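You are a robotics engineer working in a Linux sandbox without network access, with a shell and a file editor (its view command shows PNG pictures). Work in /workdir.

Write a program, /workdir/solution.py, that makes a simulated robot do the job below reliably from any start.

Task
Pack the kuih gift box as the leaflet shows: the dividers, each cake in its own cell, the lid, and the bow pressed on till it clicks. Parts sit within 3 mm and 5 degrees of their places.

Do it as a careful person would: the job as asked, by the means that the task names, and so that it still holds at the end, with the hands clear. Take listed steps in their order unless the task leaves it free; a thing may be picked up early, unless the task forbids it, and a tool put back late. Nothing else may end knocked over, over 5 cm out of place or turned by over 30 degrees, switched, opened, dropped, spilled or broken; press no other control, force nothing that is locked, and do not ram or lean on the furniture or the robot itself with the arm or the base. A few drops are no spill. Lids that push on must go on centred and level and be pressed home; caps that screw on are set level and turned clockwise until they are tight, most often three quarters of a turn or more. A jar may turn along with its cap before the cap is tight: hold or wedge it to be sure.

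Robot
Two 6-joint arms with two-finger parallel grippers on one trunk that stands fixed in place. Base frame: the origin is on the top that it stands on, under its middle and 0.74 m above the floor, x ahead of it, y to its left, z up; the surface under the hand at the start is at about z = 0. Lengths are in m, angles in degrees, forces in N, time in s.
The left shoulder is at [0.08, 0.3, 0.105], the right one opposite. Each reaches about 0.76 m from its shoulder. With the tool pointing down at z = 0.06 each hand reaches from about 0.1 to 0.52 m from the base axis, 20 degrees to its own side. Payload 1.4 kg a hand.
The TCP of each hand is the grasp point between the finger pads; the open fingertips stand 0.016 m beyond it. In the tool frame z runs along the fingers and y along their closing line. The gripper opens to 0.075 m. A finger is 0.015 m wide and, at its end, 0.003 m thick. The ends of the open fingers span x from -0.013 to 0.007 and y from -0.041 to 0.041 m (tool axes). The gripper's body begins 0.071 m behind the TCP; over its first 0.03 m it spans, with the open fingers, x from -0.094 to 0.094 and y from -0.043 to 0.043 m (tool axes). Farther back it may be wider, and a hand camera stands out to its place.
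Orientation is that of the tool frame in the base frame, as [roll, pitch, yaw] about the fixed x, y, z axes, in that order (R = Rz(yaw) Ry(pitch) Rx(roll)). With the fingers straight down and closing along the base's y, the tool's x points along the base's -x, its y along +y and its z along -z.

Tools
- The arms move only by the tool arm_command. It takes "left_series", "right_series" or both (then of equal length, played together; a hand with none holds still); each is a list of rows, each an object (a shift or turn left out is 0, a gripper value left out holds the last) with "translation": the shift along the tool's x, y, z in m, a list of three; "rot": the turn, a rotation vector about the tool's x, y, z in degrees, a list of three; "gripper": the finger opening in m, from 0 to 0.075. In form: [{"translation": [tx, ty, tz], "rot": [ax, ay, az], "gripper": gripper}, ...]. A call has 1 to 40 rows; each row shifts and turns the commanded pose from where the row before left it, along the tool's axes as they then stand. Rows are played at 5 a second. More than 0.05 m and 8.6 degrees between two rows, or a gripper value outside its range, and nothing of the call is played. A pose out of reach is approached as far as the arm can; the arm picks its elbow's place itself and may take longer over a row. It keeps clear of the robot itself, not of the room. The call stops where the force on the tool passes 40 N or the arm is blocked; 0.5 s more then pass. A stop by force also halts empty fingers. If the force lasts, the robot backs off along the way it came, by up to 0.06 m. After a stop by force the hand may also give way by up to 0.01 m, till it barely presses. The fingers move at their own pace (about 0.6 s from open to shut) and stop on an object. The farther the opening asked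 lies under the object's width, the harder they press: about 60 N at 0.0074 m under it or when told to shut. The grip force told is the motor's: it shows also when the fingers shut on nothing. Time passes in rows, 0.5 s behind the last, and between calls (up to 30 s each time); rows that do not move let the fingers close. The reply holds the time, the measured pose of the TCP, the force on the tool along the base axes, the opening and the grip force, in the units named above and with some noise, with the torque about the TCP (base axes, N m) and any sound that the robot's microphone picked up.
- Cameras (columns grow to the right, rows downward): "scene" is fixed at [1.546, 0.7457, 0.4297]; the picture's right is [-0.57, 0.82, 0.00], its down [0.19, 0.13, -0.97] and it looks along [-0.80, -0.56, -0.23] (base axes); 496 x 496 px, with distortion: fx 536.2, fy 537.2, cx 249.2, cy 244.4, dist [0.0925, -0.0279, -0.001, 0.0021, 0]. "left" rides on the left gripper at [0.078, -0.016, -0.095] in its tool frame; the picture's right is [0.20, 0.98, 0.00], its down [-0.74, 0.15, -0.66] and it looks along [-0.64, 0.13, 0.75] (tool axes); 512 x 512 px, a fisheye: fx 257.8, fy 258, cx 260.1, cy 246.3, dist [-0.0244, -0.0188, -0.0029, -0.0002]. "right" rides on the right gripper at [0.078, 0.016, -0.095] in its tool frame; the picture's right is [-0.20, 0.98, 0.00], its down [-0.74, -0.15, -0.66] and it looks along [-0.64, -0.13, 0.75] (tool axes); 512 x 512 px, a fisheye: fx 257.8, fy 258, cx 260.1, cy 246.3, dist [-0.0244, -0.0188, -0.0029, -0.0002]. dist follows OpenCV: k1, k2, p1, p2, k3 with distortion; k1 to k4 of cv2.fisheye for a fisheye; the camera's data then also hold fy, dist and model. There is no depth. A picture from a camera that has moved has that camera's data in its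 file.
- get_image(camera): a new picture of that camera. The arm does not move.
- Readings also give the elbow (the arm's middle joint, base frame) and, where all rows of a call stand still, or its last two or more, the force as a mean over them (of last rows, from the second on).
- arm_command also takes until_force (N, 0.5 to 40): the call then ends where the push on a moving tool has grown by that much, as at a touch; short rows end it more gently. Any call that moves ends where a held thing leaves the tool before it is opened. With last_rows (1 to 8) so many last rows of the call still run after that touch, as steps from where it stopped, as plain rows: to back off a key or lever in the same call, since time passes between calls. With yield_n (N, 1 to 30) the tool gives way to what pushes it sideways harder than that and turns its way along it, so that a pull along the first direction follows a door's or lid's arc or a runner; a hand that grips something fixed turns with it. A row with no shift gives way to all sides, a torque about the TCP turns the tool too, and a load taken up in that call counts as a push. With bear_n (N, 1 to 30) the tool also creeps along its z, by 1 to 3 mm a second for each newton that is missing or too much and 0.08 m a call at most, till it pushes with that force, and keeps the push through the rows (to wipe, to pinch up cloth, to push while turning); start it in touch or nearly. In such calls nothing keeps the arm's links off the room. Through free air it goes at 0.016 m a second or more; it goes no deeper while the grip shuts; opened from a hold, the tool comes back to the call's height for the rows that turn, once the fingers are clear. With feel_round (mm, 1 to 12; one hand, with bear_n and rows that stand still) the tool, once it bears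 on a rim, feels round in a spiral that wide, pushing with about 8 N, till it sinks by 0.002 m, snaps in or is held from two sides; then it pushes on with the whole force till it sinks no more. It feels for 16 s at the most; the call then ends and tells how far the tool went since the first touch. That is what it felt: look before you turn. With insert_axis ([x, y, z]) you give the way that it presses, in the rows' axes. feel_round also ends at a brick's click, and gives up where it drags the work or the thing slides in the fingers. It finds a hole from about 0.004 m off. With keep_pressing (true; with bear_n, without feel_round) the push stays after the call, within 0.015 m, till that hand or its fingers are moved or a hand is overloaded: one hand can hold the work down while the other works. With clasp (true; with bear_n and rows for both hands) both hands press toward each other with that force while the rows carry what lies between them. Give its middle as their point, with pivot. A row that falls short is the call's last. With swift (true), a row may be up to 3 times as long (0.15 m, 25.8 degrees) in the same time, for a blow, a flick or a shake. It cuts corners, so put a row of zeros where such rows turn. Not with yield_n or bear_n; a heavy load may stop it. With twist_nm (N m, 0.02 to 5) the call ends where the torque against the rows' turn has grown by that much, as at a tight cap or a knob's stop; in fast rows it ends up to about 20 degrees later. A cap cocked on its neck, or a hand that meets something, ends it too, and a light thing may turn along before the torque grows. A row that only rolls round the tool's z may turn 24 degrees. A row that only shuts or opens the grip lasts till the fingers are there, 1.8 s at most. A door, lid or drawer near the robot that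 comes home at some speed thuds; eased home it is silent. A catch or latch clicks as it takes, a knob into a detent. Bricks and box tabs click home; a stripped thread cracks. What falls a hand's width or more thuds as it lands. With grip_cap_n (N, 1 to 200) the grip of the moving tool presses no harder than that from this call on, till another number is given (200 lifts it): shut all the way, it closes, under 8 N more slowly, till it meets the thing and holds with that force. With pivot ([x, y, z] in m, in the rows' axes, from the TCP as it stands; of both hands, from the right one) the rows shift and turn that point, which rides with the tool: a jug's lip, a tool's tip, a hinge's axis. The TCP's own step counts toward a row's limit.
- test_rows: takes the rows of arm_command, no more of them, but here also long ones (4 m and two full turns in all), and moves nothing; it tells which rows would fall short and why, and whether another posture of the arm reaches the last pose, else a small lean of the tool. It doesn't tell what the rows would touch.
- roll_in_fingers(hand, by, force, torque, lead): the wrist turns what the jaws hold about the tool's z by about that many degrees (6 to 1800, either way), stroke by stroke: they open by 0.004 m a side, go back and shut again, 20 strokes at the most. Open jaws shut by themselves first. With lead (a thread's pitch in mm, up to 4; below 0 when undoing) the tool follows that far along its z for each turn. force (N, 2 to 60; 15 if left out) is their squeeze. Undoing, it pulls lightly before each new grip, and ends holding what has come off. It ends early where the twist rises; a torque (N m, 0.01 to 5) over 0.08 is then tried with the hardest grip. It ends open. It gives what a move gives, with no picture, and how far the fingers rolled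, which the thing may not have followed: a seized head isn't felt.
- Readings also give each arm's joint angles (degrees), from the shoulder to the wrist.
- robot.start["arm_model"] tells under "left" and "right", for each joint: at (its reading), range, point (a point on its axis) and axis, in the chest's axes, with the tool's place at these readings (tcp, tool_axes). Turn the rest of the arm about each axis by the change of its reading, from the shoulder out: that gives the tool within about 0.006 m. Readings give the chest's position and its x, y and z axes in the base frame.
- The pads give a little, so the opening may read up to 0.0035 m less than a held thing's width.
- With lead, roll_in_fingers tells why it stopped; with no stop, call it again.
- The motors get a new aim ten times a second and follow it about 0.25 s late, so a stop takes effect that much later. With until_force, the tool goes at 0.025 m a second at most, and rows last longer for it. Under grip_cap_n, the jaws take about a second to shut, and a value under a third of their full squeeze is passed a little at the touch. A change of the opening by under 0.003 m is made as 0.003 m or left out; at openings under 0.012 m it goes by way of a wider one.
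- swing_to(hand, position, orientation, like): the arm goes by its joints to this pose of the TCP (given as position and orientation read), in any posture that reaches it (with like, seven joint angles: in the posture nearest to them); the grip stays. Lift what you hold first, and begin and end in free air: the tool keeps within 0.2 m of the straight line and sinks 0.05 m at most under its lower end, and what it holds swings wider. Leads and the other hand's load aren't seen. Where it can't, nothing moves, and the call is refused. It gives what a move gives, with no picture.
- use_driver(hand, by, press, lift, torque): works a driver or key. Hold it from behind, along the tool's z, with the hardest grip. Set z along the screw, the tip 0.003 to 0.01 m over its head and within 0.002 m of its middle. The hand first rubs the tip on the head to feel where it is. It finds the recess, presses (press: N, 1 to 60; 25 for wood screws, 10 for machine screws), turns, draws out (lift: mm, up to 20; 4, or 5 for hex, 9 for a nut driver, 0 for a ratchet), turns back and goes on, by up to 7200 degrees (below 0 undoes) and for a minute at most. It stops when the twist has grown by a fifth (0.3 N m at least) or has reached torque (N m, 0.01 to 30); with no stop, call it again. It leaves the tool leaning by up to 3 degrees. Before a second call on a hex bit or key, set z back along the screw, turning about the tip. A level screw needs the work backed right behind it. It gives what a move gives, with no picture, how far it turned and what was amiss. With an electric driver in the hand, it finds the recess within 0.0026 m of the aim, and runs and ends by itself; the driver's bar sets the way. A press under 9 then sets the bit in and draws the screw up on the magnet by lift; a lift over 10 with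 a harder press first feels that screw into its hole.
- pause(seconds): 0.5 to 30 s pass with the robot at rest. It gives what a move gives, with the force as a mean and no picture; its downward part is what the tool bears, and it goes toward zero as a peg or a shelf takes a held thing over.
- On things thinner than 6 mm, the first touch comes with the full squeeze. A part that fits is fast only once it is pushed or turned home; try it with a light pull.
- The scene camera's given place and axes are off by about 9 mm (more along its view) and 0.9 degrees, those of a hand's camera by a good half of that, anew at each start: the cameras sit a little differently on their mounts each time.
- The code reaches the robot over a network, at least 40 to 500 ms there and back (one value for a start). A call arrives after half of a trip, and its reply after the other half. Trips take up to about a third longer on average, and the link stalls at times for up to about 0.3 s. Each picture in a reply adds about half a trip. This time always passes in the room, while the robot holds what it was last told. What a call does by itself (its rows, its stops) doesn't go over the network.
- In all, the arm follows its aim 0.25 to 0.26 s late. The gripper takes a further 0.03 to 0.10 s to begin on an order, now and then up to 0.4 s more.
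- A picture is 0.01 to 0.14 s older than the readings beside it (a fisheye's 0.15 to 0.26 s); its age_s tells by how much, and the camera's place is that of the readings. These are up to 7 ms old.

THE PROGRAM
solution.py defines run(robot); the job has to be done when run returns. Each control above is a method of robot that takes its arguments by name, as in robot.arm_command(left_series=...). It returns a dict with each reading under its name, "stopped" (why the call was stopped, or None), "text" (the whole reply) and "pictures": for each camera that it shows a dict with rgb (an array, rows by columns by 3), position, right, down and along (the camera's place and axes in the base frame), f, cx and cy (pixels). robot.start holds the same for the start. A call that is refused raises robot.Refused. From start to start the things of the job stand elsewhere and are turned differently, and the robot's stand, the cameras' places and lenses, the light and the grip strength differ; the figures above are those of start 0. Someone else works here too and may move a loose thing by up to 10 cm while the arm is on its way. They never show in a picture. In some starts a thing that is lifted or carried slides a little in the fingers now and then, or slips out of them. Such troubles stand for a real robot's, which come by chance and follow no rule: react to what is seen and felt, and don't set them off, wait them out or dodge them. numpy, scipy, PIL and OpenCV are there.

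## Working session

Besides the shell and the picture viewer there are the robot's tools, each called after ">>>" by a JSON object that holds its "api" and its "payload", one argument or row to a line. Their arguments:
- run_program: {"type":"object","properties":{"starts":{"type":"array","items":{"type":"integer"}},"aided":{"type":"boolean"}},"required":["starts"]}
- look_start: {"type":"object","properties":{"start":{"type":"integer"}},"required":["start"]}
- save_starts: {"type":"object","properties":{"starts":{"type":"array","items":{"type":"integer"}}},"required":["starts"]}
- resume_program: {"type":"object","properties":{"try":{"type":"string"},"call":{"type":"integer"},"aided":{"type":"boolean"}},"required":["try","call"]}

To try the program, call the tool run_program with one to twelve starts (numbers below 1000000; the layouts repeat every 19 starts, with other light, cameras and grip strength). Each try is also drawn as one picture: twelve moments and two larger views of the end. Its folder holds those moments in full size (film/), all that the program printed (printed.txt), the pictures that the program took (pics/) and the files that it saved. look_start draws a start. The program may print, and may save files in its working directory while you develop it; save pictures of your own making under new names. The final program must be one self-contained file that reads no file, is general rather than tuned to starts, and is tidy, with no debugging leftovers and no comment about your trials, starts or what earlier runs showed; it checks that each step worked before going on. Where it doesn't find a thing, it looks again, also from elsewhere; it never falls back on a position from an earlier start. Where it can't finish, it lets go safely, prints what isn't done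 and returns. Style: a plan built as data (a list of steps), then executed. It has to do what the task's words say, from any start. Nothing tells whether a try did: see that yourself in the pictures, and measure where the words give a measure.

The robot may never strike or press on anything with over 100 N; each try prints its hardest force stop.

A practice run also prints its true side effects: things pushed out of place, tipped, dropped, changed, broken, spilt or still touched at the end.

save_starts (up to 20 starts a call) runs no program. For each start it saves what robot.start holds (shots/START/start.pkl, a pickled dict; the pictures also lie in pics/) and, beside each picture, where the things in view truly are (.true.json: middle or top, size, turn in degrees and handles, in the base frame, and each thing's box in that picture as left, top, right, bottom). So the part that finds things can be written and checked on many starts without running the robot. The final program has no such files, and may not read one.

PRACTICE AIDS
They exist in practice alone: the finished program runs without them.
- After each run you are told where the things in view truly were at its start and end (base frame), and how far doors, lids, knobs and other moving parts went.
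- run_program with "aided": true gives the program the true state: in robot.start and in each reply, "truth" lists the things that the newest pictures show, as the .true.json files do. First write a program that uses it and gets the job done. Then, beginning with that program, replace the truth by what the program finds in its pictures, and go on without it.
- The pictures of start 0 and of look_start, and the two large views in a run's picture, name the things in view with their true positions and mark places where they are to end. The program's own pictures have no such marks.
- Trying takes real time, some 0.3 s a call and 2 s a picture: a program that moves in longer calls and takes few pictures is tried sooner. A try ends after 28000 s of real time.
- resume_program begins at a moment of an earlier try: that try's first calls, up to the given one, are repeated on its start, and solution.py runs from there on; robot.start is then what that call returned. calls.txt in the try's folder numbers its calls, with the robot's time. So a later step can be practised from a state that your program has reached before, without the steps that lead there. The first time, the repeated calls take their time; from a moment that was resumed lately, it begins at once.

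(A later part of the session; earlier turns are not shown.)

```bash
cd /workdir/dev; cat src/a_geometry.py src/b_things.py src/c_seeing.py
```

```text
"""Packs the kuih gift box as its leaflet shows: four dividers, nine cakes, the lid and the bow.

The hand cameras find each thing by its colours and match its outline to a model. All matches go into one Kalman
filter, which also learns how the arms and the cameras truly stand. What lies out of easy reach is first drawn
nearer, and the box is slid to where the hands can work in it. Every step is checked by sight and by feel, and is
taken up afresh after a setback. The plan is at the end of the file.
"""
import contextlib
import copy
import functools
import itertools
import time
from dataclasses import dataclass
from typing import Callable

import cv2
import numpy as np
from scipy.sparse import csr_matrix
from scipy.sparse.csgraph import dijkstra
from scipy.spatial import ConvexHull, cKDTree
from scipy.spatial.transform import Rotation

MM = 0.001
DEG = np.pi / 180


# ---------------------------------------------------------------- rigid motions

def frame(p=(0, 0, 0), R=np.eye(3)):
    """The 4 x 4 pose with origin p and axes R; either may be a stack."""
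    p, R = np.asarray(p, float), np.asarray(R, float)
    T = np.zeros(np.broadcast_shapes(p.shape[:-1], R.shape[:-2]) + (4, 4))
    T[..., :3, :3], T[..., :3, 3], T[..., 3, 3] = R, p, 1
    return T


def about(axis, angle):
    """The turn about the x, y or z axis (0, 1, 2), as a pose."""
    angle = np.asarray(angle, float)
    T, i, j = np.zeros(angle.shape + (4, 4)), (axis + 1) % 3, (axis + 2) % 3
    T[..., axis, axis] = T[..., 3, 3] = 1
    T[..., i, i] = T[..., j, j] = np.cos(angle)
    T[..., j, i], T[..., i, j] = np.sin(angle), -np.sin(angle)
    return T


def shift(x=0., y=0., z=0.):
    return frame(np.stack(np.broadcast_arrays(x, y, z), -1))


def flat(x, y, yaw=0., z=0.):
    return shift(x, y, z) @ about(2, yaw)


def yaw_of(T):
    return np.arctan2(T[..., 1, 0], T[..., 0, 0])


def inv(T):
    R = np.swapaxes(T[..., :3, :3], -1, -2)
    return frame(-(R @ T[..., :3, 3:])[..., 0], R)


def apply(T, points):
    """Points (n x 3) carried by a pose, or by each of a stack of poses."""
    return np.asarray(points) @ np.swapaxes(T[..., :3, :3], -1, -2) + T[..., None, :3, 3]


def twist(x):
    """The pose for six numbers: a shift and a rotation vector."""
    x = np.array(x, float)
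    return frame(x[..., :3], Rotation.from_rotvec(x[..., 3:]).as_matrix())


def untwist(T):
    return np.concatenate([T[..., :3, 3], Rotation.from_matrix(T[..., :3, :3]).as_rotvec()], -1)


def apart(a, b):
    """The distance and the angle between two poses."""
    step = untwist(inv(a) @ b)
    return np.array([norm(step[:3]), norm(step[3:])])


def adjoint(T):
    """Carries a small twist from a pose's own axes to its parent's."""
    R, A = T[:3, :3], np.zeros((6, 6))
    A[:3, :3], A[3:, 3:], A[:3, 3:] = R, R, np.cross(T[:3, 3], R.T).T
    return A


def norm(v):
    return np.linalg.norm(v, axis=-1)


def unit(v):
    return v / (norm(v)[..., None] + 1e-12)


def wrap(angle, period=2 * np.pi):
    return (angle + period / 2) % period - period / 2


def spread(*values):
    """Six standard deviations, given in mm and degrees."""
    return np.array(values) * np.repeat([MM, DEG], 3)


def covariance(sigma):
    """From standard deviations, or from a matrix whose columns are independent ways to be off."""
    return sigma @ sigma.T if sigma.ndim == 2 else np.diag(sigma ** 2)


# ---------------------------------------------------------------- shapes

class Shape:
    """A union of convex solids, each given as (stuff, corners in mm[, whether its outline is used])."""

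    def __init__(self, solids):
        self.solids = solids
        self.stuff = np.array([STUFF.index(solid[0]) for solid in solids])
        self.corners = [np.array(solid[1], float) * MM for solid in solids]
        planes, edges, owners = [], [], []
        for k, (solid, V) in enumerate(zip(solids, self.corners)):
            hull = ConvexHull(V)
            planes.append(np.unique(hull.equations.round(6) + 0., axis=0))
            for i, (triangle, neighbours) in enumerate(zip(hull.simplices, hull.neighbors)):
                for corner, j in enumerate(neighbours):
                    a, b = hull.equations[[i, j], :3]
                    if j > i and a @ b < .9999:
                        edges.append([*V[np.delete(triangle, corner)], a, b])
                        owners.append(k)
        self.planes = np.array([np.resize(p, (max(map(len, planes)), 4)) for p in planes])
        self.edges, self.owners = np.array(edges), np.array(owners)
        self.traced = np.array([len(solid) < 3 or solid[2] for solid in solids])
        every = np.concatenate(self.corners)
        self.low, self.high = every.min(0), every.max(0)
        self.middle, self.radius = (self.low + self.high) / 2, norm(self.high - self.low) / 2

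    def hit(self, eye, rays):
        """How far along each ray the shape begins (inf if it is missed), and the stuff met there."""
        far, stuff = np.full(len(rays), np.inf), np.zeros(len(rays), int)
        near = norm(np.cross(self.middle - eye, unit(rays))) < self.radius
        if near.any():
            slope = np.tensordot(rays[near], self.planes[..., :3], (1, 2))
            t = -(self.planes @ np.r_[eye, 1]) / np.where(slope == 0, 1e-12, slope)
            enter, leave = np.where(slope < 0, t, 0).max(-1), np.where(slope >= 0, t, np.inf).min(-1)
            enter = np.where((enter < leave) & (enter > 0), enter, np.inf)
            far[near], stuff[near] = enter.min(1), self.stuff[enter.argmin(1)]
        return far, stuff

    def gap(self, pose, balls):
        """The least room between the shape and each set of balls (x, y, z, radius), never overstated."""
        local = (balls[..., :3] - pose[:3, 3]) @ pose[:3, :3]
        far = norm(np.maximum(abs(local - self.middle) - (self.high - self.low) / 2, 0))
        near = far < balls[..., 3] + .03
        if near.any():
            sides = (np.tensordot(local[near], self.planes[..., :3], (1, 2)) + self.planes[..., 3]).max(-1).min(-1)
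            far[near] = np.where(far[near] > 0, np.maximum(far[near], sides), sides)
        return (far - balls[..., 3]).min(-1)

    def squeezed(self, axis, scale):
        """The shape as it is when it has given way along an axis."""
        squeeze = np.eye(3) + (scale - 1) * np.outer(axis, axis)
        return Shape([(stuff, np.array(corners) @ squeeze, *rest) for stuff, corners, *rest in self.solids])

    def laden(self, load):
        """The shape together with a load of others: (shape, pose)."""
        return Shape(self.solids + [(stuff, apply(pose, np.array(corners) * MM) / MM, *rest)
                                    for shape, pose in load for stuff, corners, *rest in shape.solids])

    def balls(self):
        """Small balls strung along the shape's edges."""
        points = np.concatenate([np.linspace(a, b, int(norm(b - a) / .015) + 2) for a, b in self.edges[:, :2]])
        points = points[np.unique((points / .008).round(), axis=0, return_index=True)[1]]
        return np.insert(points, 3, MM, 1)


def carry(T, balls):
    centres = apply(T, balls[:, :3])
    return np.concatenate([centres, np.broadcast_to(balls[:, 3:], centres.shape[:-1] + (1,))], -1)


def between(start, end, parts):
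    """Poses at these parts of the straight way from one pose to another."""
    parts = np.asarray(parts, float)[:, None]
    turn = twist(parts * untwist(frame(R=end[:3, :3] @ start[:3, :3].T)))[:, :3, :3]
    return frame(start[:3, 3] + parts * (end - start)[:3, 3], turn @ start[:3, :3])


def brick(xs, ys, zs):
    return list(itertools.product(xs, ys, zs))


def lathe(profile, sides=16):
    """Corners of a round solid with this (radius, height) profile."""
    angles = np.arange(sides) * 2 * np.pi / sides
    grow = 2 / (1 + np.cos(np.pi / sides))
    return [(grow * r * np.cos(a), grow * r * np.sin(a), z) for r, z in profile for a in angles]


def slab(half, corner, zs):
    """Corners of a square layer with cut corners."""
    return [(sx * x, sy * y, z) for sx, sy, z in brick((1, -1), (1, -1), zs)
            for x, y in ((half, half - corner), (half - corner, half))]


def fourfold(solids):
    return [(stuff, apply(about(2, k * np.pi / 2), corners), *rest)
            for k in range(4) for stuff, corners, *rest in solids]
# Colours as they look where the table has the first of them.
COLOUR = dict(table=(185, 150, 140), far=(170, 168, 152), hand=(55, 52, 50), card=(50, 47, 44), floor=(58, 55, 52),
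              rib=(140, 122, 75), wood=(100, 70, 36), lemon=(165, 122, 38), white=(175, 168, 152),
              gold=(175, 130, 45), steel=(130, 122, 115), leaf=(58, 98, 35), pink=(205, 100, 135),
              yellow=(160, 115, 30), blue=(78, 98, 158), green=(74, 135, 48), red=(160, 40, 28),
              rice=(125, 122, 102), shade=(60, 55, 45), ribbon=(32, 100, 55), paper=(205, 203, 190), print=(95, 92, 82),
              crust=(165, 115, 32), crumb=(165, 128, 32))
STUFF = list(COLOUR)

PITCH = 61 * MM            # from cell to cell of the box
FLOOR = 6 * MM             # top of the box's floor
RIM = 38 * MM
LENGTH = 179 * MM          # of a divider
HEIGHT = 22 * MM
LID_SEAT = 26 * MM         # the lid's lower edge when it is on
LID_TOP = 16 * MM
STUD_FOOT = 17.6 * MM      # where the bow rests, over the lid's lower edge


def box_shape():
    wall = [(x, side * y, z) for side in (1, -1) for z in (3, 37.5) for x, y in ((90, 90), (92.6, 91), (91.8, 91.8))]
    ribs = [('rib', [(x, slot + side * y, z) for x in (85.2, 90)
                     for y, z in ((2.1, 6), (5, 6), (2.1, 24.8), (4.4, 29.8), (5, 29.8))])
            for slot in (-30.5, 30.5) for side in (1, -1)]
    return Shape([('floor', brick((-90, 90), (-90, 90), (0, 6)), False)] + fourfold([('card', wall)] + ribs))


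def divider_shape(stuff):
    return Shape([(stuff, [(side * x, y, z) for side in (1, -1) for y in (-1.5, 1.5)
                           for x, z in ((87, 0), (89.5, 2.3), (89.5, 20.5), (88, 22))])])


SLOTS = [(tint + ' divider', shift(0, y * MM, 6 * MM))
         for tint, y in (('yellow', -48), ('yellow', -16), ('white', 16), ('white', 48))]


def rack_shape():
    blocks = [('wood', brick((x - 10, x + 10), (y - 6.8, y + 6.8), (6, 13)), False)
              for x in (-62, 62) for y in (-48, -16, 16, 48)]
    return Shape([('wood', brick((-75.5, 75.5), (-59.5, 59.5), (0, 6)))] + blocks)


def cake_shape(*layers):
    return Shape([(stuff, slab(16, 2.1, zs)) for stuff, zs in layers])


def on_leaflet(u, v, out=0):
    """The point u mm from the leaflet's left edge and v mm up from its foot; x points out of its face."""
    return out - .485 * v, u - 214, .875 * v


STEP_PICTURES = [[(u + 102.5 * (k % 4), v - 88 * (k // 4)) for u, v in ((46, 249), (98, 237), (77, 191), (24, 207))]
                 for k in range(7)]
PICTURES = STEP_PICTURES + [[(90, 87), (158, 72), (133, 12), (66, 32)], [(283, 12), (352, 12), (352, 81), (283, 81)]]


def leaflet_shape():
    board = [on_leaflet(*corner) for corner in brick((0, 428), (0, 303), (-3, 0))]
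    return Shape([('paper', board)] + [('print', [on_leaflet(u, v, out) for u, v in picture for out in (0, .3)])
                                       for picture in PICTURES])


# A finger from its tip back: tool z, x of its back edge, and y of its inner and outer faces (mm).
FINGER = [(14, -1, .2, 2.7), (8, -10, .2, 3.8), (0, -17, .2, 5.3), (-9, -25.6, .8, 6.7), (-16, -31.7, 1.2, 8.7),
          (-28, -43, 2, 13.8), (-40, -52, 2.5, 18.7), (-49, -58, 2.5, 22.5), (-72, -75, 2.5, 24)]
FRONT = 7                  # tool x of the fingers' front faces (mm)


@functools.lru_cache(64)
def hand_shape(opening):
    """The gripper at an opening given in mm."""
    fingers = [('hand', [(x, side * (opening / 2 + y), z) for z, back, inner, outer in FINGER[i:i + 2]
                         for x, y in ((FRONT, 0), (FRONT, outer), (back, inner), (back, inner + 1))], i < 7)
               for side in (1, -1) for i in range(len(FINGER) - 1)]
    return Shape(fingers + [('hand', brick((-90, 8), (-70, 70), (-112, -64)), False),
                            ('hand', brick((-70, -7), (-32, 32), (-220, -112)), False)])


@functools.lru_cache(64)
def hand_balls(opening, camera_y):
    """Balls (x, y, z, radius) that fill the gripper and its camera at an opening given in mm."""
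    table, balls = np.array(FINGER, float)[::-1], []
    for z in (13, 8, 2, -5, -13, -23, -36, -52):
        back, outer = (np.interp(z, table[:, 0], table[:, column]) for column in (1, 3))
        for x, r in ((FRONT - outer / 2, outer / 2), ((FRONT + back) / 2, outer / 3), (back + 2, 2)):
            balls += [(x, side * (opening / 2 + r), z, r) for side in (1, -1)]
    balls += [(x, y, -88, 24) for x in (-68, -44, -20) for y in (-35, 0, 35)]
    balls += [(-44, 0, -125, 36), (-44, 0, -166, 42), (-80, 0, -166, 32)]
    balls += [(78, camera_y, -95, 16), (88, camera_y, -107, 16)]
    balls += [(52, camera_y, -112, 11), (26, camera_y / 2, -122, 11), (4, 0, -128, 14)]
    return np.array(balls) * MM


SHAPES = {
    'box': box_shape(),
    'yellow divider': divider_shape('lemon'),
    'white divider': divider_shape('white'),
    'rack': rack_shape(),
    'leaflet': leaflet_shape(),
    'tray': Shape([('leaf', brick((-102, 102), (-102, 102), (0, 3.3)))] + fourfold(
        [('steel', [(x, side * (x - 2), z) for side in (1, -1)
                    for x, z in ((102, 0), (102, 4), (109, 11), (112, 10))])])),
    'pink cake': cake_shape(('pink', (0, 28))),
    'yellow cake': cake_shape(('yellow', (0, 28))),
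    'blue cake': cake_shape(('blue', (0, 10)), ('rice', (10, 16)), ('blue', (16, 28))),
    'green cake': cake_shape(('rice', (0, 15.3)), ('green', (15.3, 28))),
    'red cake': Shape([('red', lathe([(15.9, 0), (17.5, 8), (16.7, 15), (13.4, 21), (5, 26)]))]),
    'lid': Shape(fourfold([('gold', [(x, side * x, z) for x in (87.6, 91.6) for side in (1, -1) for z in (16, 16.3)])])
                 + [('gold', lathe([(14.2, 16), (14.2, 17.6)])),
                    ('gold', lathe([(7.8, 17.6), (7.8, 31.3), (6.8, 32.3)]))]),
    'bow': Shape([('ribbon', lathe([(12.3, 0), (12.3, 17.2)])),
                  ('ribbon', lathe([(18, 17.2), (22.7, 22), (22.6, 27), (17, 32), (8, 36.8)]))]),
    'tin': Shape([('red', lathe([(94, 0), (97, 60), (97, 77), (92, 81)], 24)),
                  ('white', lathe([(75, 81), (75, 81.3)], 24))]),
}

# The turn after which a thing looks the same again, where that is not a quarter turn.
PERIODS = {'yellow divider': 180, 'white divider': 180, 'rack': 180, 'leaflet': 360, 'red cake': 15, 'bow': 15,
           'tin': 15}

# In its cell a cake's sides are in the shade, and its top is what shows.
TOPS = {tint + ' cake': Shape([(tint, slab(16, 2.1, (27.5, 28))), ('shade', slab(16, 2.1, (0, 27.5)), False)])
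        for tint in ('pink', 'yellow', 'blue', 'green')}

# What tells how a cake lies that may have fallen over.
TUMBLED = SHAPES | {
    'pink cake': cake_shape(*[('rice' if k % 2 else 'pink', (k * 28 / 9, (k + 1) * 28 / 9)) for k in range(9)]),
< truncated lines 339-467 >
... angle = np.arctan2(r, points[..., 2])
        scale = angle * np.polyval(self.bend, np.minimum(angle, 1.3) ** 2) / r
        return points[..., :2] * scale[..., None] * self.focus + self.centre

    def rays(self, pixels):
        xy = (pixels - self.centre) / self.focus
        angle = r = norm(xy)[..., None] + 1e-12
        for _ in range(6):
            angle = r / np.polyval(self.bend, np.minimum(angle, 1.3) ** 2)
        return np.concatenate([xy * np.sin(angle) / r, np.cos(angle)], -1)

    @staticmethod
    def sample(image, pixels, how=cv2.INTER_LINEAR):
        count = pixels.size // 2
        spots = np.zeros((count // 512 + 1, 512, 2), np.float32)
        spots.reshape(-1, 2)[:count] = pixels.reshape(-1, 2)
        values = cv2.remap(image, spots, None, how).reshape((-1,) + image.shape[2:])
        return values[:count].reshape(pixels.shape[:-1] + image.shape[2:])

    def sees(self, pixels):
        return self.sample(self.clear, pixels, cv2.INTER_NEAREST) > 0

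    def cover(self, shape, pose, margin=3):
        """Marks the pixels as hidden that a shape stands in front of."""
        t = np.linspace(0, 1, 16)[:, None, None]
        for k in range(len(shape.stuff)):
            edges = shape.edges[shape.owners == k]
            points = apply(pose, (edges[:, 0] * (1 - t) + edges[:, 1] * t).reshape(-1, 3))
            points = points[points[:, 2] > .05 * norm(points)]
            if len(points):
                hull = cv2.convexHull(self.project(points).round().astype(np.int32))
                cv2.fillConvexPoly(self.clear, hull, 0)
                cv2.polylines(self.clear, [hull], True, 0, 2 * margin)

    def soft(self):
        return cv2.GaussianBlur(self.image, None, 1.5)

    def slopes(self):
        """By what part each colour changes from pixel to pixel, rightward and downward."""
        image = np.log(cv2.GaussianBlur(self.image, None, .8) + 20)
        return cv2.Sobel(image, -1, 1, 0) / 8, cv2.Sobel(image, -1, 0, 1) / 8

    def tints(self):
        """For each tint a picture that tells how much each pixel has it, from 0 to 1."""
        image = cv2.GaussianBlur(self.image, None, .7)
        red, green, blue = np.moveaxis(np.log(image + 8), -1, 0)
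        warm, cool, light = red - green - .08, blue - green + .06, image.mean(-1)
        hue, strength = np.arctan2(cool, warm) / DEG, np.hypot(warm, cool)
        tints = {name: (hue > low) & (hue < high) & (strength > least) for name, (low, high, least) in HUES.items()}
        tints.update(table=(warm > .065) & (warm < .32) & (abs(cool + .03) < .14) & (light > 60),
                     dark=(light < 70) & (strength < .35), pale=(warm < .07) & (strength < .38) & (light > 55),
                     bright=np.clip(image[..., 1] / cv2.blur(image[..., 1], (25, 25)) - .8, 0, .5) * 2,
                     gilt=np.clip((cv2.medianBlur(cool, 5) + cv2.blur(cool, (15, 15))) / 2 - cool - .02, 0, .08) / .08)
        tints['glare'] = (light > 165) & (strength < .33) & ((warm < .065) | (abs(cool + .03) > .07))
        tints['paper'] = tints['pale'] & (light > .7 * cv2.dilate(light, np.ones((31, 31))))
        return {name: cv2.GaussianBlur(tint.astype(np.float32), None, .8) for name, tint in tints.items()}

    def spot(self, look, camera, free, places, count):
        """The likeliest poses of a thing with this look at the given places, judged by the free pixels."""
        period, rows = look
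        free = free.astype(np.float32)

        def rate(poses, tint, wanted, points):
            pixels = self.project(apply(inv(camera) @ poses, np.array(points) * MM))
            seen, has = self.sample(free, pixels), self.sample(self.tints[tint], pixels)
            return ((seen * (has if wanted else 1 - has)).mean(-1) + .05) / (seen.mean(-1) + .25)

        poses = flat(*places.T, np.arctan2(*(camera[:2, 3] - places).T[::-1]))
        poses = poses[rate(poses, *rows[0]) > .45]
        if period == 360:
            poses = poses[np.argsort(norm(poses[:, :3, 3] - camera[:3, 3]))[:1500]]
        turns = about(2, np.arange(0, period or 1, 6) * DEG)
        scores = np.ones((len(turns), len(poses)))
        for done, row in enumerate(rows, 1):
            alive = np.nonzero(scores > .3 ** done * .5)
            scores[alive] *= rate(poses[alive[1]] @ turns[alive[0]], *row)
            scores[scores < .45 ** len(rows)] = 0
        found, apart = [], max(norm(np.array(rows[1][2])[:, :2]).mean() * MM / 2, .03)
        while len(found) < count and scores.size and scores.max() > 0:
            turn, place = np.unravel_index(scores.argmax(), scores.shape)
            found.append((poses[place] @ turns[turn], scores.max() ** (1 / len(rows))))
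            scores[:, norm(poses[:, :3, 3] - poses[place, :3, 3]) < apart] = 0
        return found

    def agreement(self, shape, pose, scene):
        """How many pixels of a shape should show, and the share of them that have its tints or are washed out."""
        corners = self.project(apply(pose, np.concatenate(shape.corners))).clip(0, 511)
        low, size = corners.min(0), np.ptp(corners, axis=0) + 1e-6
        pixels = low + size * np.random.default_rng(0).random((1200, 2))
        pixels = pixels[self.sees(pixels)]
        rays = self.rays(pixels)
        depth, stuff = first_hit([(shape, pose)], rays)
        shows = np.isfinite(depth)
        shows[shows] = depth[shows] < first_hit(scene, rays[shows])[0]
        has, count = 0., 0
        for name, (tint, usual) in TINT_OF.items():
            spots = pixels[shows & (stuff == STUFF.index(name))]
            if len(spots):
                tinted, washed = (self.sample(self.tints[which], spots) for which in (tint, 'glare'))
                has += np.maximum(tinted / usual, washed).sum()
                count += len(spots)
        return count * size.prod() / 1200, has / max(count, 1)


def first_hit(scene, rays):
    """Distance and stuff of what each camera ray meets first in a scene: a list of (shape, pose)."""
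    depth, stuff = np.full(len(rays), np.inf), np.full(len(rays), STUFF.index('far'))
    for shape, pose in scene:
        far, met = shape.hit(-pose[:3, 3] @ pose[:3, :3], rays @ pose[:3, :3])
        depth, stuff = np.minimum(depth, far), np.where(far < depth, met, stuff)
    return depth, stuff


class Outline:
    """Points along the visible outline of a shape, with the colour step to be expected across each."""

    def __init__(self, view, shape, pose, scene):
        eye = -pose[:3, 3] @ pose[:3, :3]
        facing = np.einsum('nkj,nj->nk', shape.edges[:, 2:], eye - shape.edges[:, 0])
        rim = (facing[:, 0] * facing[:, 1] < 0) & shape.traced[shape.owners]
        edges, owners = shape.edges[rim], shape.owners[rim]
        lengths = norm(view.project(apply(pose, edges[:, 1])) - view.project(apply(pose, edges[:, 0])))
        ends = np.cumsum(np.minimum(lengths, 300))
        gap = np.clip(ends[-1] / 400, 2, 5)
        steps = np.interp(np.arange(.5 * gap, ends[-1] + gap / 2, gap), np.r_[0, ends], np.arange(len(ends) + 1))
        index = np.minimum(steps.astype(int), len(ends) - 1)
        a, b, n1, n2 = np.moveaxis(edges[index], 1, 0)
        points = a + (b - a) * (steps - index)[:, None]
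        out = unit(np.cross(b - a, points - eye))
        out *= np.sign((out * (n1 + n2)).sum(1))[:, None]
        far = norm(points - eye)
        on, beside = apply(pose, points), apply(pose, points + out * far[:, None] * 1.5 / view.focus[0])
        depth, back = first_hit([(shape, pose), *scene], unit(np.r_[on, beside]))
        stuff, back = shape.stuff[owners[index]], back[len(on):]
        face = np.where(facing[rim][index, :1] > 0, n1, n2)
        mirrors = (stuff == STUFF.index('card')) & (face[:, 2] < .5) & ((face * (eye - points)).sum(1) < .6 * far)
        keep = (view.sees(view.project(on)) & (depth[:len(on)] > far - .8 * MM) & ~mirrors
                & (depth[len(on):] > far - 4 * MM) & (PLAINNESS[stuff, back] > 0))
        self.view, self.gap = view, gap
        self.points, self.along, self.out = points[keep], unit(b - a)[keep], out[keep]
        self.stuff, self.back = stuff[keep], back[keep]
        self.contrast = CONTRAST[self.stuff, self.back]

    def pixels(self, pose):
        """Where the points lie in the picture, and their outward normals there."""
        at, ahead, outside = (self.view.project(apply(pose, self.points + 1e-4 * step))
                              for step in (0, self.along, self.out))
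        normal = unit((ahead - at)[..., ::-1] * [1, -1])
        return at, normal * np.sign(((outside - at) * normal).sum(-1, keepdims=True))

    def score(self, poses, width, most=70):
        """How well the colours on both sides of the outline agree, for each of a stack of poses."""
        pick = slice(None, None, len(self.points) // most + 1)
        normal = self.pixels(poses[0])[1][pick]
        at = self.view.project(apply(poses, self.points[pick]))
        inside, outside = at - width * normal, at + width * normal
        step = self.view.sample(self.view.soft, inside) - self.view.sample(self.view.soft, outside)
        step = np.clip((step * self.contrast[pick]).sum(-1), -.3, .7) / .7
        return np.where(self.view.sees(inside) & self.view.sees(outside), step, .15).mean(-1)

    def crispness(self, pose):
        """The part of the outline along which there runs an edge, of whatever colours."""
        at, normal = self.pixels(pose)
        along, offsets = normal[:, None, ::-1] * [1, -1], np.arange(-4, 5) / 2
        line = at[:, None] + offsets[:, None] * normal[:, None]
        slopes = np.stack([sum(self.view.sample(image, line + k * along) for k in (-1.5, 0, 1.5)) / 3
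                           for image in self.view.slopes], -1)
        across, askew = (norm((slopes * way[:, :, None]).sum(-1)) for way in (normal[:, None], along))
        height = summit(across, offsets[1:-1], 1, (across > 1.5 * askew)[:, 1:-1])[1]
        return np.clip(height / .02 - 1, 0, 1).mean()

    def seek(self, pose, reach):
        """For each point the likeliest edge within reach pixels: (place, normal, trust).

        Colour tells which edge it is; brightness, which the camera keeps sharper, tells just where it lies.
        """
        at, normal = self.pixels(pose)
        offsets = np.arange(-2 * reach - 8, 2 * reach + 9) / 2
        line = at[:, None] + offsets[:, None] * normal[:, None]
        along = normal[:, None, ::-1] * [1, -1]
        colours = sum(self.view.sample(self.view.image, line + k * along) for k in (-1, 0, 1)) / 3
        colours[~self.view.sees(line)] = np.nan
        slopes = (colours[:, :-6] + 2 * colours[:, 1:-5] + colours[:, 2:-4]
                  - colours[:, 4:-2] - 2 * colours[:, 5:-1] - colours[:, 6:]) / 4
        offsets = offsets[4:-4]
        near = np.exp(-(offsets / reach) ** 2) * (abs(offsets) <= reach)
        rough, height = summit(np.einsum('nsc,nc->ns', slopes, self.contrast), offsets, .5, near)
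        step = (PALETTE[self.stuff] - PALETTE[self.back]) @ LUMA
        light = np.sign(step[:, None]) * (slopes @ LUMA)
        fine, sharp = summit(light, offsets, 60, np.exp(-((offsets - rough[:, None]) / 2) ** 2))
        offset = np.where((abs(step) > 40) & (sharp > 20) & (abs(fine - rough) < 2.8), fine, rough)
        return at + offset[:, None] * normal, normal, np.clip((height - .05) / .15, 0, 1)


def summit(curves, places, most, liking):
    """The place and the height of each curve's best peak; heights count up to a limit, and as they are liked."""
    before, middle, after = curves[:, :-2], curves[:, 1:-1], curves[:, 2:]
    peaks = np.where((middle >= before) & (middle > after) & (liking > 0), middle, 0)
    best = (np.clip(peaks, 0, most) * liking).argmax(1)
    a, b, c, peak = (np.nan_to_num(v[np.arange(len(best)), best]) for v in (before, middle, after, peaks))
    return places[best] + .5 * np.clip((a - c) / np.minimum(2 * (a - 2 * b + c), -1e-6), -.5, .5), peak


class Match:
    """A shape's pose in a view, found from a guess with this covariance (as a twist in the shape's axes).

    The fit begins at the start, a twist from the guess, or else where a search has ended.
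    offset is the twist from the guess, weight its information matrix, share the part of the outline that is seen
    in the expected colours, and crisp the part that is seen at all.
    """

    def __init__(self, view, shape, guess, doubt, scene, start=None):
        self.offset, self.weight = np.zeros(6) if start is None else start, np.zeros((6, 6))
        self.share = self.crisp = self.length = 0.
        trace = lambda: Outline(view, shape, guess @ twist(self.offset), scene)
        outline, prior = trace(), np.linalg.inv(doubt)
        if len(outline.points) < 12:
            return
        if start is None:
            self.search(outline, guess, doubt)
        for reach in (5, 4, 3, 2, 2):
            if reach in (5, 3):
                outline = trace()
            if len(outline.points) < 12:
                return
            edge, normal, trust = outline.seek(guess @ twist(self.offset), reach)
            poses = guess @ twist(self.offset + 1e-6 * np.eye(7, 6, -1))
            misses = ((view.project(apply(poses, outline.points)) - edge) * normal).sum(-1)
            miss, J, step = misses[0], (misses[1:] - misses[0]).T / 1e-6, np.zeros(6)
            for width in np.array([3, 2, 1.5, 1, 1, 1]) * max(reach / 4, .7):
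                w = trust / (1 + ((miss + J @ step) / width) ** 2) ** 2 * outline.gap / 10
                self.weight = J.T @ (J * w[:, None])
                step = -np.linalg.solve(self.weight + prior, J.T @ (w * miss) + prior @ self.offset)
            self.offset = self.offset + step
        self.share = np.average(trust * (abs(miss + J @ step) < 1.2), weights=PLAINNESS[outline.stuff, outline.back])
        self.crisp, self.length = outline.crispness(guess @ twist(self.offset)), len(miss) * outline.gap
        self.pull = prior @ self.offset + self.weight @ self.offset

    def search(self, outline, guess, doubt):
        """Narrows a wide guess down by drawing poses and keeping those that fit the picture best."""
        draws, prior, cloud = np.random.default_rng(0), np.linalg.inv(doubt), doubt
        for _ in range(5):
            offsets = self.offset + draws.normal(size=(500, 6)) @ np.linalg.cholesky(cloud).T * 1.3
            offsets[0] = self.offset
            poses = guess @ twist(offsets)
            scatter = norm(outline.view.project(apply(poses[:40], outline.points[::5])).std(0)).mean()
            if scatter < 1.8:
                return
            score = outline.score(poses, np.clip(scatter / 5, 1.5, 4))
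            best = offsets[np.argsort(.008 * (offsets @ prior * offsets).sum(1) - score)[:15]]
            self.offset = best[:3].mean(0) if scatter < 4 else best[0]
            cloud = .7 * np.cov(best.T) + .1 * cloud
```

```bash
cd /workdir/dev; sed -n 125,206p src/b_things.py; sed -n 1,50p src/c_seeing.py
```

```text
# What tells how a cake lies that may have fallen over.
TUMBLED = SHAPES | {
    'pink cake': cake_shape(*[('rice' if k % 2 else 'pink', (k * 28 / 9, (k + 1) * 28 / 9)) for k in range(9)]),
    'yellow cake': cake_shape(('crumb', (0, 27.5)), ('crust', (27.5, 28))),
    'red cake': Shape(SHAPES['red cake'].solids + [('leaf', lathe([(17, -.3), (17, 1)]))]),
}

# What an arm has to keep clear of, where that is more than the eye makes out.
BULKS = {
    'lid': Shape([('gold', brick((-97, 97), (-97, 97), (0, 16))), ('gold', lathe([(8, 16), (8, 32)], 8))]),
    'leaflet': Shape([('paper', [on_leaflet(u, v, 2) for u in (-4, 432) for v in (0, 307)]
                       + brick([-195], (-216, 216), [0])),
                      ('far', brick((-400, -245), (-1500, 1500), (0, 1500)))]),
    'red cake': Shape([('red', lathe([(17.5, 0), (17.5, 26)], 8))]),
    'bow': Shape([('ribbon', lathe([(12.3, 0), (22.7, 20), (22.7, 30), (8, 37)], 8))]),
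}
BULKS = SHAPES | BULKS
TRUNK = Shape([('hand', np.add(lathe([(50, 0), (50, 120)], 8), (30, 20, 0))),
               ('hand', np.add(lathe([(50, 120), (60, 900)], 8), (30, 20, 0)))]
              + [('hand', brick((0, 120), (y - 60, y + 60), (0, 90))) for y in (-300, 300)])


def square(half, z, count=4):
    """Points spread along the sides of a square."""
    side = [(half, y, z) for y in np.linspace(-half, half, 2 * count + 1)[1::2]]
    return np.concatenate([apply(about(2, k * np.pi / 2), side) for k in range(4)])


def ring(radius, z, count=12):
    return lathe([(radius, z)], count)


def cake_look(tint):
    return 0, [(tint, True, ring(7, 22, 6)), (tint, False, ring(36, 14))]


def divider_look(tint):
    along = np.linspace(-70, 70, 8)
    return 180, [(tint, True, [(0, 0, 14)]), (tint, True, brick(along, [0], [14])),
                 (tint, False, brick(along, (-25, 25), [14])), (tint, False, brick((-115, 115), [0], [14]))]


def laden_box_look(load):
    tops = [(kind.split()[0], True, ring(7, 26, 6) + pose[:3, 3] / MM) for kind, pose in load if 'cake' in kind]
    return 360 if tops else 90, [('table', False, ring(80, 20)), ('dark', True, square(85, 30, 3)),
                                 ('dark', False, square(125, 10)), *tops]


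# How each kind is first spotted: the turn after which it repeats (0: no turn is tried), and rows of
# (tint, whether these points have it, points in mm). The first row holds for any turn.
LOOKS = {
    'box': (0, [('dark', True, ring(75, 25)), ('dark', False, ring(145, 19, 24))]),
    'tray': (90, [('green', True, ring(40, 4) + ring(90, 4)), ('green', True, square(90, 4, 6)),
                  ('green', False, square(125, 8, 6))]),
    'full rack': (360, [('yellow', True, ring(30, 10)),
                        ('yellow', True, brick((-50, -25, 0, 25, 50), (-48, -16), [20])),
                        ('pale', True, brick((-70, -35, 0, 35, 70), (16, 48), [22])),
                        ('table', True, brick((-115, 115), (-48, 0, 48), [10]) + brick((-50, 0, 50), (-90, 90), [8]))]),
    'rack': (360, [('yellow', True, ring(30, 6)), ('yellow', True, brick((-65, -25, 25, 65), (-50, 50), [6])),
                   ('table', True, brick((-105, 105), (-48, 0, 48), [0]) + brick((-50, 0, 50), (-88, 88), [0]))]),
    'lid': (90, [('yellow', True, ring(3, 24, 4)), ('gilt', True, square(91, 16, 8)), ('gilt', False, square(55, 16))]),
    'leaflet': (360, [('paper', True, [(-5, 0, 25)]), ('table', True, [(25, y, 0) for y in range(-200, 201, 50)]),
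                      ('paper', False, [on_leaflet(*np.mean(picture, 0)) for picture in PICTURES]),
                      ('paper', True, [on_leaflet(*np.mean(picture, 0) + (du, 0)) for picture in PICTURES
                                       for du in (-50, 50)])]),
    'bow': (0, [('ribbon', True, ring(10, 25, 6)), ('ribbon', False, ring(42, 20))]),
    'tin': (0, [('red', True, ring(86, 81, 24)), ('pale', True, ring(63, 81)), ('red', False, ring(160, 50, 24))]),
    'green cake': (0, [('green', True, ring(7, 28, 6)), ('pale', True, brick([17], (-8, 0, 8), (5, 9, 13))),
                       ('bright', True, ring(7, 28, 6))]),
    **{tint + ' cake': cake_look(tint) for tint in ('pink', 'yellow', 'blue', 'red')},
    'yellow divider': divider_look('yellow'),
    'white divider': divider_look('pale'),
}
# The tint of each stuff, and the share of its pixels that usually shows it.
TINT_OF = dict(card=('dark', .7), lemon=('yellow', .9), white=('pale', .55), gold=('gilt', .55), leaf=('green', .7),
               pink=('pink', .55), yellow=('yellow', .95), blue=('blue', .9), green=('green', .9), rice=('pale', .7),
               red=('red', .85), ribbon=('ribbon', .8), paper=('pale', .95), wood=('yellow', .9),
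               crust=('crust', .8), crumb=('crumb', .8))


def tints_of(shape):
    return {tint for stuff, (tint, _) in TINT_OF.items() if STUFF.index(stuff) in shape.stuff}
# ---------------------------------------------------------------- pictures

PALETTE = np.array(list(COLOUR.values()), float)
LUMA = np.array([.3, .59, .11])
SCATTER = .3 ** 2 * PALETTE[:, :, None] * PALETTE[:, None] + 9 ** 2 * np.eye(3)


def contrasts():
    """For each pair of stuffs, the mix of red, green and blue that steps by one between them in any shade."""
    step = PALETTE[:, None] - PALETTE
    mix = np.linalg.solve(SCATTER[:, None] + SCATTER, step[..., None])[..., 0]
    power = (mix * step).sum(-1, keepdims=True)
    mix, plainness = mix / np.maximum(power, 1.5), np.clip(power[..., 0] / 8, .1, 1) * (power[..., 0] > .2)
    for lit, behind in [(top, 'shade') for top in ('pink', 'yellow', 'blue', 'green')] + [('yellow', 'lemon')]:
        pair = STUFF.index(lit), STUFF.index(behind)
        mix[pair], plainness[pair] = 2 * LUMA / (PALETTE[pair[0]] @ LUMA), .6
    return mix, plainness


CONTRAST, PLAINNESS = contrasts()
# From and to in degrees, and the least saturation.
HUES = dict(blue=(90, 165, .25), pink=(10, 65, .33), red=(-40, 10, .5), yellow=(-102, -45, .27),
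            crust=(-78.5, -45, .27), crumb=(-102, -78.5, .27), green=(-142, -102, .3), ribbon=(-178, -138, .3))


class View:
    """A fisheye picture, balanced on the table's colour. Points are given in the camera's axes."""

    def __init__(self, picture, pose, balance):
        self.focus = np.array([picture['f'], picture['fy']])
        self.centre, self.bend = np.array([picture['cx'], picture['cy']]), np.r_[picture['dist'][::-1], 1]
        rgb = picture['rgb'].astype(np.float32)
        self.pixels = np.dstack(np.meshgrid(*map(np.arange, rgb.shape[1::-1])))
        self.lit = (norm(self.pixels - self.centre) < 262).astype(np.uint8)
        self.clear = self.lit.copy()
        self.balance = self.table_colour(rgb[::4, ::4], pose, balance)
        self.image = rgb * (PALETTE[0] / self.balance).astype(np.float32)

    def table_colour(self, rgb, pose, known):
        rays = self.rays(self.pixels[::4, ::4]) @ pose[:3, :3].T
        red, green, blue = np.moveaxis(rgb + 1, -1, 0)
        pink = ((rays[..., 2] < -pose[2, 3]) & (green > 50) & (red > 1.06 * green) & (red < 1.5 * green)
                & (red * blue > 1.02 * green ** 2) & (blue < 1.15 * green))
        if pink.sum() < 100:
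            return known
        return np.median(rgb[pink & (green >= np.median(green[pink]))], axis=0)

    def project(self, points):
        r = np.hypot(points[..., 0], points[..., 1]) + 1e-12
        angle = np.arctan2(r, points[..., 2])
```

```bash
cd /workdir/dev; cat src/g_world.py
```

```text
# ---------------------------------------------------------------- the table

STOCK = ['box', 'tray', 'rack', 'leaflet', 'lid', 'bow', 'tin', 'red cake'] + 2 * [
    'yellow divider', 'white divider', 'pink cake', 'yellow cake', 'blue cake', 'green cake']
CELL = 6 * MM
GRID = np.stack(np.meshgrid(np.arange(-.05, 1.05, CELL), np.arange(-.75, .75, CELL), indexing='ij'), -1)
ASKEW = spread(3, 3, 3, 3, 3, 3)
IN_SLOTS = spread(.4, 1.5, 3, 1, 2, 1)
IN_RACK = spread(2, .5, .3, .5, .1, .3)
SNUG = spread(.3, .3, .3, .1, .1, .3)
# A fit can slip by the width of the lid's gilt stripe, so it is tried from each of these offsets as well.
STRIPE_STARTS = [spread(x, y, 0, 0, 0, 0) for x in (0, -3.5, 3.5) for y in (0, -3.5, 3.5)]
TILTS = np.repeat([0, 1], 3)
ATTITUDES = [about(2, heading * 2 * np.pi / count) @ about(0, tilt * 30 * DEG)
             for tilt, count in enumerate((1, 6, 10, 12, 10, 6, 1)) for heading in range(count)]
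SIGHTS = 3              # from so many views it is told how a tumbled cake lies
PICTURE_AGE = .3        # a picture shows the past: the arm has to be at rest for so long before it (s)


class World:
    """Both arms, and everything on the table as far as it is known."""

    def __init__(self, robot):
        self.robot, self.belief = robot, Belief()
        self.arms = [Arm(robot, self.belief, side) for side in ('left', 'right')]
        self.things = [Thing(self.belief, kind) for kind in STOCK]
        self.box, self.tray, self.rack, self.leaflet, self.lid, self.bow = self.things[:6]
        self.probe = Node(self.belief, None, np.eye(4), ROUGH)
        self.bare = np.zeros(GRID.shape[:2], bool)
        self.looks = 0

    def forget(self):
        self.belief.forget()
        self.bare[:] = False
        for arm in self.arms:
            arm.merits.clear()

    def found(self, *but):
        return [thing for thing in self.things if thing.found and thing not in but]

    def unfound(self):
        """What the job needs and no picture has shown yet; the tin is only in the way, if it is there at all."""
        return [thing.kind for thing in self.things if not thing.found and thing.kind != 'tin']

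    def contents(self, *holders):
        return [thing for thing in self.found() if thing.parent in holders]

    def other(self, arm):
        return self.arms[arm is self.arms[0]]

    def look(self, arm, *wanted):
        """Takes a picture with this hand, follows the things that are known and seeks those that are not.

        Tells whether the wanted things were all seen in it.
        """
        time.sleep(PICTURE_AGE)
        arm.take(self.robot.get_image(camera=arm.side)['pictures'][arm.side], arm.held is None)
        self.looks += 1
        self.mask_robot(arm)
        if arm.held:
            arm.held.squeeze(arm.opening)
        eye = arm.camera.pose[:3, 3]
        things = [thing for thing in self.things if not self.covered(thing)]
        for thing in sorted(things, key=lambda t: (t is not self.box, -t.shape.radius / norm(t.pose[:3, 3] - eye))):
            if thing.found:
                self.track(arm, thing, thing in wanted)
        for holder in (self.box, self.rack):
            if sum(part.seen == self.looks for part in self.contents(holder)) > 2:
                holder.missed, holder.seen, holder.merit = False, self.looks, 1.
        for thing in things:
            if not thing.found:
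                self.seek(arm, thing, .64)
            elif thing.tumbled and thing.parent is None:
                if len(thing.sights) < SIGHTS:
                    self.seek_tumbled(arm, thing)
            elif (thing.missed or thing in wanted and thing.merit < .8) and thing.parent is None:
                self.seek(arm, thing, max(.8 if thing.seen == self.looks else .72, thing.merit + .06))
        self.chart(arm)
        return all(thing.seen == self.looks for thing in wanted)

    def mask_robot(self, arm):
        view, seen_from, other = arm.view, inv(arm.camera.pose), self.other(arm)
        view.cover(TRUNK, seen_from)
        for *centre, radius in carry(seen_from, other.balls(other.q)):
            size = np.arcsin(min((radius + .012) / norm(centre), 1)) * view.focus[0] * 1.15
            cv2.circle(view.clear, view.project(np.array(centre)).round().astype(int).tolist(), int(size), 0, -1)

    def judge(self, arm, node, shape, others, slack, start=None):
        """Matches a shape near a node's pose, and rates the match by its edges and its tints."""
        match = arm.match(node, shape, others, slack, start)
        pose = inv(arm.camera.pose) @ node.pose @ twist(match.offset)
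        match.area, match.agrees = arm.view.agreement(shape, pose, arm.scene(others))
        edges, enough = max(match.share, match.crisp - .1), 35 if node is arm.held else 60
        match.fit = match.share + match.crisp + match.agrees
        match.merit = min((edges + min(match.agrees, .9)) / 2, edges + .17) * (match.length > enough)
        return match

    def blur(self, thing):
        return BLUR * dict(tin=20, tray=8, leaflet=8, rack=4).get(thing.kind, 1)

    def covered(self, thing):
        return self.lid.parent is self.box and self.box in (thing, thing.parent) and thing not in (self.lid, self.bow)

    def holder(self, thing):
        return next((arm for arm in self.arms if arm.held is thing), None)

    def slack(self, thing):
        """How far a thing may have moved unnoticed, by where it is."""
        if self.holder(thing):
            return thing.play()
        if thing.tumbled:
            return ASKEW
        return dict(divider=IN_SLOTS, bow=ASKEW).get(thing.family, NUDGE) if thing.parent is self.box else NUDGE

    def track(self, arm, thing, wanted):
        """Refines a thing's pose if the picture shows it, and marks it as missed if it should but does not."""
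        slack = self.slack(thing)
        match = self.judge(arm, thing, thing.shape, self.found(thing), slack / 3)
        for start in STRIPE_STARTS if wanted and thing is self.lid else ():
            rival = self.judge(arm, thing, thing.shape, self.found(thing), slack / 3, start + match.offset * TILTS)
            if rival.fit > match.fit + .05 and rival.length > .8 * match.length:
                match = rival
        believed = best = thing.local
        for sunk in (0, .009, .018) if self.holder(thing) else (0,):
            if wanted and (not sunk or match.merit < .65):
                thing.local = believed @ shift(z=-sunk)
                whole = self.appearance(thing)[0] if self.contents(thing) else thing.shape
                wide = self.judge(arm, thing, whole, self.found(thing, *self.contents(thing)), 2.5 * slack)
                better = wide.merit > match.merit + .1 or wide.fit > match.fit + .2 and thing.family != 'cake'
                if better and wide.merit > .72 and wide.length > .6 * match.length:
                    match, best = wide, thing.local
                    self.belief.loosen(thing, 2.5 * slack)
        thing.local = best
        thing.merit = match.merit
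        if match.length > 90:
            arm.merits.append(match.merit)
        if match.merit > .62 or match.share > .45 + 30 / (match.length + 1):
            arm.accept(thing, match, self.blur(thing), slack)
            thing.missed, thing.seen = False, self.looks
        elif match.area > 400 and match.length > 90 and match.merit < .45 or match.area > 150 and match.agrees < .25:
            thing.missed = thing is not self.leaflet and (wanted or arm.held is not self.lid)

    def unexplained(self, arm, thing, others):
        """The pixels that show neither the robot nor a known thing that could be taken for this one."""
        view, clear = arm.view, arm.view.clear
        view.clear = clear.copy()
        holders = [self.box, self.lid] + [self.tray] * (thing.family == 'cake')
        for known in others:
            if not known.missed and known not in holders:
                view.cover(known.shape, inv(arm.camera.pose) @ known.pose, 2)
        free, view.clear = view.clear, clear
        return free

    def places(self, step):
        places = GRID[::step, ::step].reshape(-1, 2)
        if self.leaflet.found:
            places = places[(places - self.leaflet.pose[:2, 3]) @ self.leaflet.pose[:2, 0] > -.25]
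        return places

    def appearance(self, thing):
        """The shape and the look by which a thing is sought, with all that it holds."""
        load = [(part.kind, part.local) for part in self.contents(thing) if part not in (self.lid, self.bow)]
        look = LOOKS[thing.kind]
        if thing is self.rack:
            load = load if thing.found else SLOTS
            look = LOOKS['full rack'] if len(load) > 2 else look
        elif load:
            look = laden_box_look(load)
        return SHAPES[thing.kind].laden([(TOPS.get(kind, SHAPES[kind]), pose) for kind, pose in load]), look

    def seek(self, arm, thing, least):
        """Looks for a thing anywhere in the picture, and takes the best match with more than the least merit."""
        kind = thing.kind
        if 'divider' in kind and not self.rack.found or 'cake' in kind and not self.tray.found:
            return
        others = [other for other in self.found(thing) if other.parent is not thing]
        (shape, look), best = self.appearance(thing), None
        places = self.places(3 if thing is self.leaflet else 2 if kind in ('box', 'tray', 'tin') else 1)
        for pose, score in arm.view.spot(look, arm.camera.pose, self.unexplained(arm, thing, others), places, 4):
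            if norm(pose[:3, 3] - arm.camera.pose[:3, 3]) > .8 or thing is self.leaflet and score < .68:
                continue
            for turn in [0] if look[0] or thing.period < 45 * DEG else [0, 30, 60]:
                guess = pose @ flat(0, 0, turn * DEG, self.level(kind, pose))
                self.probe.put(None, guess, ROUGH)
                match = self.judge(arm, self.probe, shape, others, SNUG)
                fit = guess @ twist(match.offset)
                if match.merit > least and not self.crowded(thing, fit, others):
                    least, best = match.merit, (guess, match)
            if least > .88:
                break
        if best:
            known, yaw = thing.found, yaw_of(thing.pose)
            thing.put(None, best[0], ROUGH)
            arm.accept(thing, best[1], self.blur(thing))
            if known:
                thing.relabel(np.round((yaw - yaw_of(thing.pose)) / thing.period) * thing.period)
            thing.found, thing.missed, thing.seen, thing.merit = True, False, self.looks, least
            if thing is self.rack and not known:
                self.fill_rack()

    def tumbles(self, arm, cake, spot):
        """Guesses at how a cake lies that shows at a spot, as (pose, doubt, odds): on a face, or propped up anyhow."""
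        level, half = self.level(cake.kind, spot), SHAPES[cake.kind].high * [1, 1, .5]
        depth = np.r_[unit((spot - arm.camera.pose)[:3, 3]) * 12 * MM, 0, 0, 0]
        propped, resting = np.c_[np.diag(spread(6, 6, 6, 11, 11, 11)), depth], np.diag(ROUGH * [.6, .6, 2, 1, 1, 1])
        attitudes = [pose for pose in ATTITUDES if pose[2, 2] > -.1 or cake.kind != 'pink cake']    # alike upside down
        for turn in np.concatenate([pose @ about(2, np.arange(0, cake.period - DEG, 30 * DEG)) for pose in attitudes]):
            on_face = [(level + abs(turn[2, :3]) @ half, resting, 1.08)] * int(abs(turn[2, :3]).max() > .99)
            for height, doubt, odds in on_face + [(.028, propped, 1)]:
                from_middle = turn @ shift(z=-half[2])
                yield shift(*spot[:2, 3], height) @ from_middle, adjoint(inv(from_middle)) @ doubt, odds

    def rests(self, cake, pose):
        """Whether a cake can be at rest at a pose: with something to lean on, on a face, or rolled onto its dome."""
        ball = np.array([(*apply(pose, [cake.shape.middle])[0, :2], self.level(cake.kind, pose) + .03, .026)])
        leans = any(other.bulk.gap(other.pose, ball) < 0 for other in self.found(cake))
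        if cake.kind == 'red cake':
            return leans or not 0 < pose[2, 2] < np.cos(10 * DEG)
        return leans or abs(pose[2, :3]).max() > np.cos(10 * DEG)

    def matches(self, cake, shape, eyes, guess, doubt):
        """Fits the probe, from a guess at a cake, to one view after the other; gives up if the first does not fit."""
        self.probe.put(None, guess, doubt)
        for k, eye in enumerate(eyes):
            match = self.judge(eye, self.probe, shape, self.found(cake), SNUG)
            if match.merit > .7:
                eye.accept(self.probe, match)
            elif k == 0:
                return
            yield match

    def weigh(self, cake, eyes, guess, doubt, odds):
        """How much of these views a guess at a tumbled cake explains, and the pose that it ends at."""
        worth = sum((match.share + match.crisp + min(match.agrees, 1.1) - 1.5) * (match.area * match.length) ** .25
                    for match in self.matches(cake, cake.shape, eyes, guess, doubt))
        pose = self.probe.pose
        odds += .07 * pose[2, 2] + .5 * min(pose[:2, 2] @ cake.facing, 0)
        return worth and worth * odds * self.rests(cake, pose), pose

    def prefer_upright(self, cake):
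        """Takes a tumbled cake to be upright if that fits its views well; less will do on the spot where it stood."""
        middle, level = apply(cake.pose, [cake.shape.middle])[0], self.level(cake.kind, cake.pose)
        shape = (SHAPES | TOPS if level == FLOOR else SHAPES)[cake.kind]
        least = 1.3 if cake.stood[2, 2] > .99 and norm(cake.stood[:2, 3] - middle[:2]) < 8 * MM else 1.76
        for turn in (0, 30, 60):
            matches = self.matches(cake, shape, cake.sights, flat(*middle[:2], turn * DEG, level), ROUGH * .6)
            fit = sum(match.share + match.crisp for match in matches) / SIGHTS
            if fit > least:
                least = fit
                cake.put(None, self.probe.pose, ASKEW)

    def seek_tumbled(self, arm, cake):
        """Looks for a cake in any attitude, and takes the fit that explains the most in all views of it."""
        eye, places, fits = arm.frozen(), self.places(1), {}
        guesses = [(cake.pose, ASKEW, 1)]
        for tint in ('green', 'pale') if cake.kind == 'green cake' else cake.kind.split()[:1]:
            free = self.unexplained(arm, cake, [other for other in self.found(cake) if tint in tints_of(other.shape)])
            look = 0, [(tint, True, ring(5, 24, 4)), (tint, False, ring(33, 20))]
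            for spot, _ in arm.view.spot(look, arm.camera.pose, free, places[norm(places - arm.pose[:2, 3]) < .25], 3):
                guesses += self.tumbles(arm, cake, spot)
        for guess in guesses:
            worth, pose = self.weigh(cake, [eye], *guess)
            alike = (*np.round(pose[:3, 2] * 2), *np.round(pose[:2, 3] / .03))
            if worth > fits.get(alike, [0])[0]:
                fits[alike] = worth, guess
        if fits:
            cake.sights[eye] = [guess for _, guess in sorted(fits.values(), key=lambda fit: -fit[0])[:10]]
            fits = [self.weigh(cake, [first, *(other for other in cake.sights if other is not first)], *guess)
                    for first in cake.sights for guess in cake.sights[first]]
            cake.put(None, max(fits, key=lambda fit: fit[0])[1], ASKEW)
            self.track(arm, cake, False)

    def crowded(self, thing, pose, others):
        """Whether a thing could not stand at a pose, for its twin is there or the tray's rim."""
        if thing.family == 'cake' and 90 * MM < abs((inv(self.tray.pose) @ pose)[:2, 3]).max() < 124 * MM:
            return True
        return any(twin.kind == thing.kind and norm((twin.pose - pose)[:3, 3]) < .015 for twin in others)

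    def fill_rack(self):
        for kind, slot in SLOTS:
            divider = next(thing for thing in self.things if thing.kind == kind and not thing.found)
            divider.put(self.rack, self.rack.pose @ slot, IN_RACK)
            divider.found = True

    def level(self, kind, pose):
        """The height of what a thing of this kind stands on at this place."""
        levels = [(self.lid, LID_SEAT + LID_TOP)] * (kind == 'bow' and self.covered(self.box))
        for holder, height in levels + [(self.tray, 4 * MM), (self.box, LID_SEAT if kind == 'lid' else FLOOR)]:
            over = (abs((inv(holder.pose) @ pose)[:2, 3]) < holder.shape.high[0]).all()
            if over and holder.found and holder.kind != kind:
                return height
        return 0.

    def chart(self, arm):
        """Notes the spots of the table that this picture shows to be bare."""
        if any(thing.seen == self.looks for thing in self.things):
            points = apply(inv(arm.camera.pose), np.insert(GRID, 2, 0, -1))
            bare = cv2.erode(arm.view.tints['table'] * arm.view.clear, np.ones((5, 5)))
            self.bare |= (arm.view.sample(bare, arm.view.project(points)) > .8) & (norm(points) < .7)

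    @staticmethod
    def cells(points):
        """Where points lie on the grid, as pixels."""
        return ((points[..., :2] - GRID[0, 0]) / CELL)[..., ::-1]

    def floor_plan(self, *but, balls=()):
        """For each spot of the grid, how far it is from the table's edge, the things on it and these balls."""
        def fill(image, points):
            return cv2.fillConvexPoly(image, cv2.convexHull(self.cells(points).round().astype(np.int32)), 1)

        standing = [apply(thing.pose, thing.bulk.corners[0]) for thing in self.found() if thing.parent is None]
        spanned, taken = np.zeros((2, *self.bare.shape), np.uint8)
        self.bare |= cv2.dilate(fill(spanned, np.concatenate(standing)), np.ones((9, 9))) > 0
        for thing in self.found(*but):
            for corners in thing.bulk.corners * (thing.parent not in but):
                fill(taken, apply(thing.pose, corners))
        for ball in balls:
            if ball[2] - ball[3] < RIM + 8 * MM:
                cv2.circle(taken, self.cells(ball).round().astype(int).tolist(), round(ball[3] / CELL), 1, -1)
        table = cv2.morphologyEx(self.bare.astype(np.uint8), cv2.MORPH_CLOSE, np.ones((15, 15)))
        taken[TRUNK.gap(np.eye(4), np.insert(GRID, [2, 2], .02, -1)[..., None, :]) < 0] = 1
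        return cv2.distanceTransform(table * (1 - taken), cv2.DIST_L2, 5) * CELL
```

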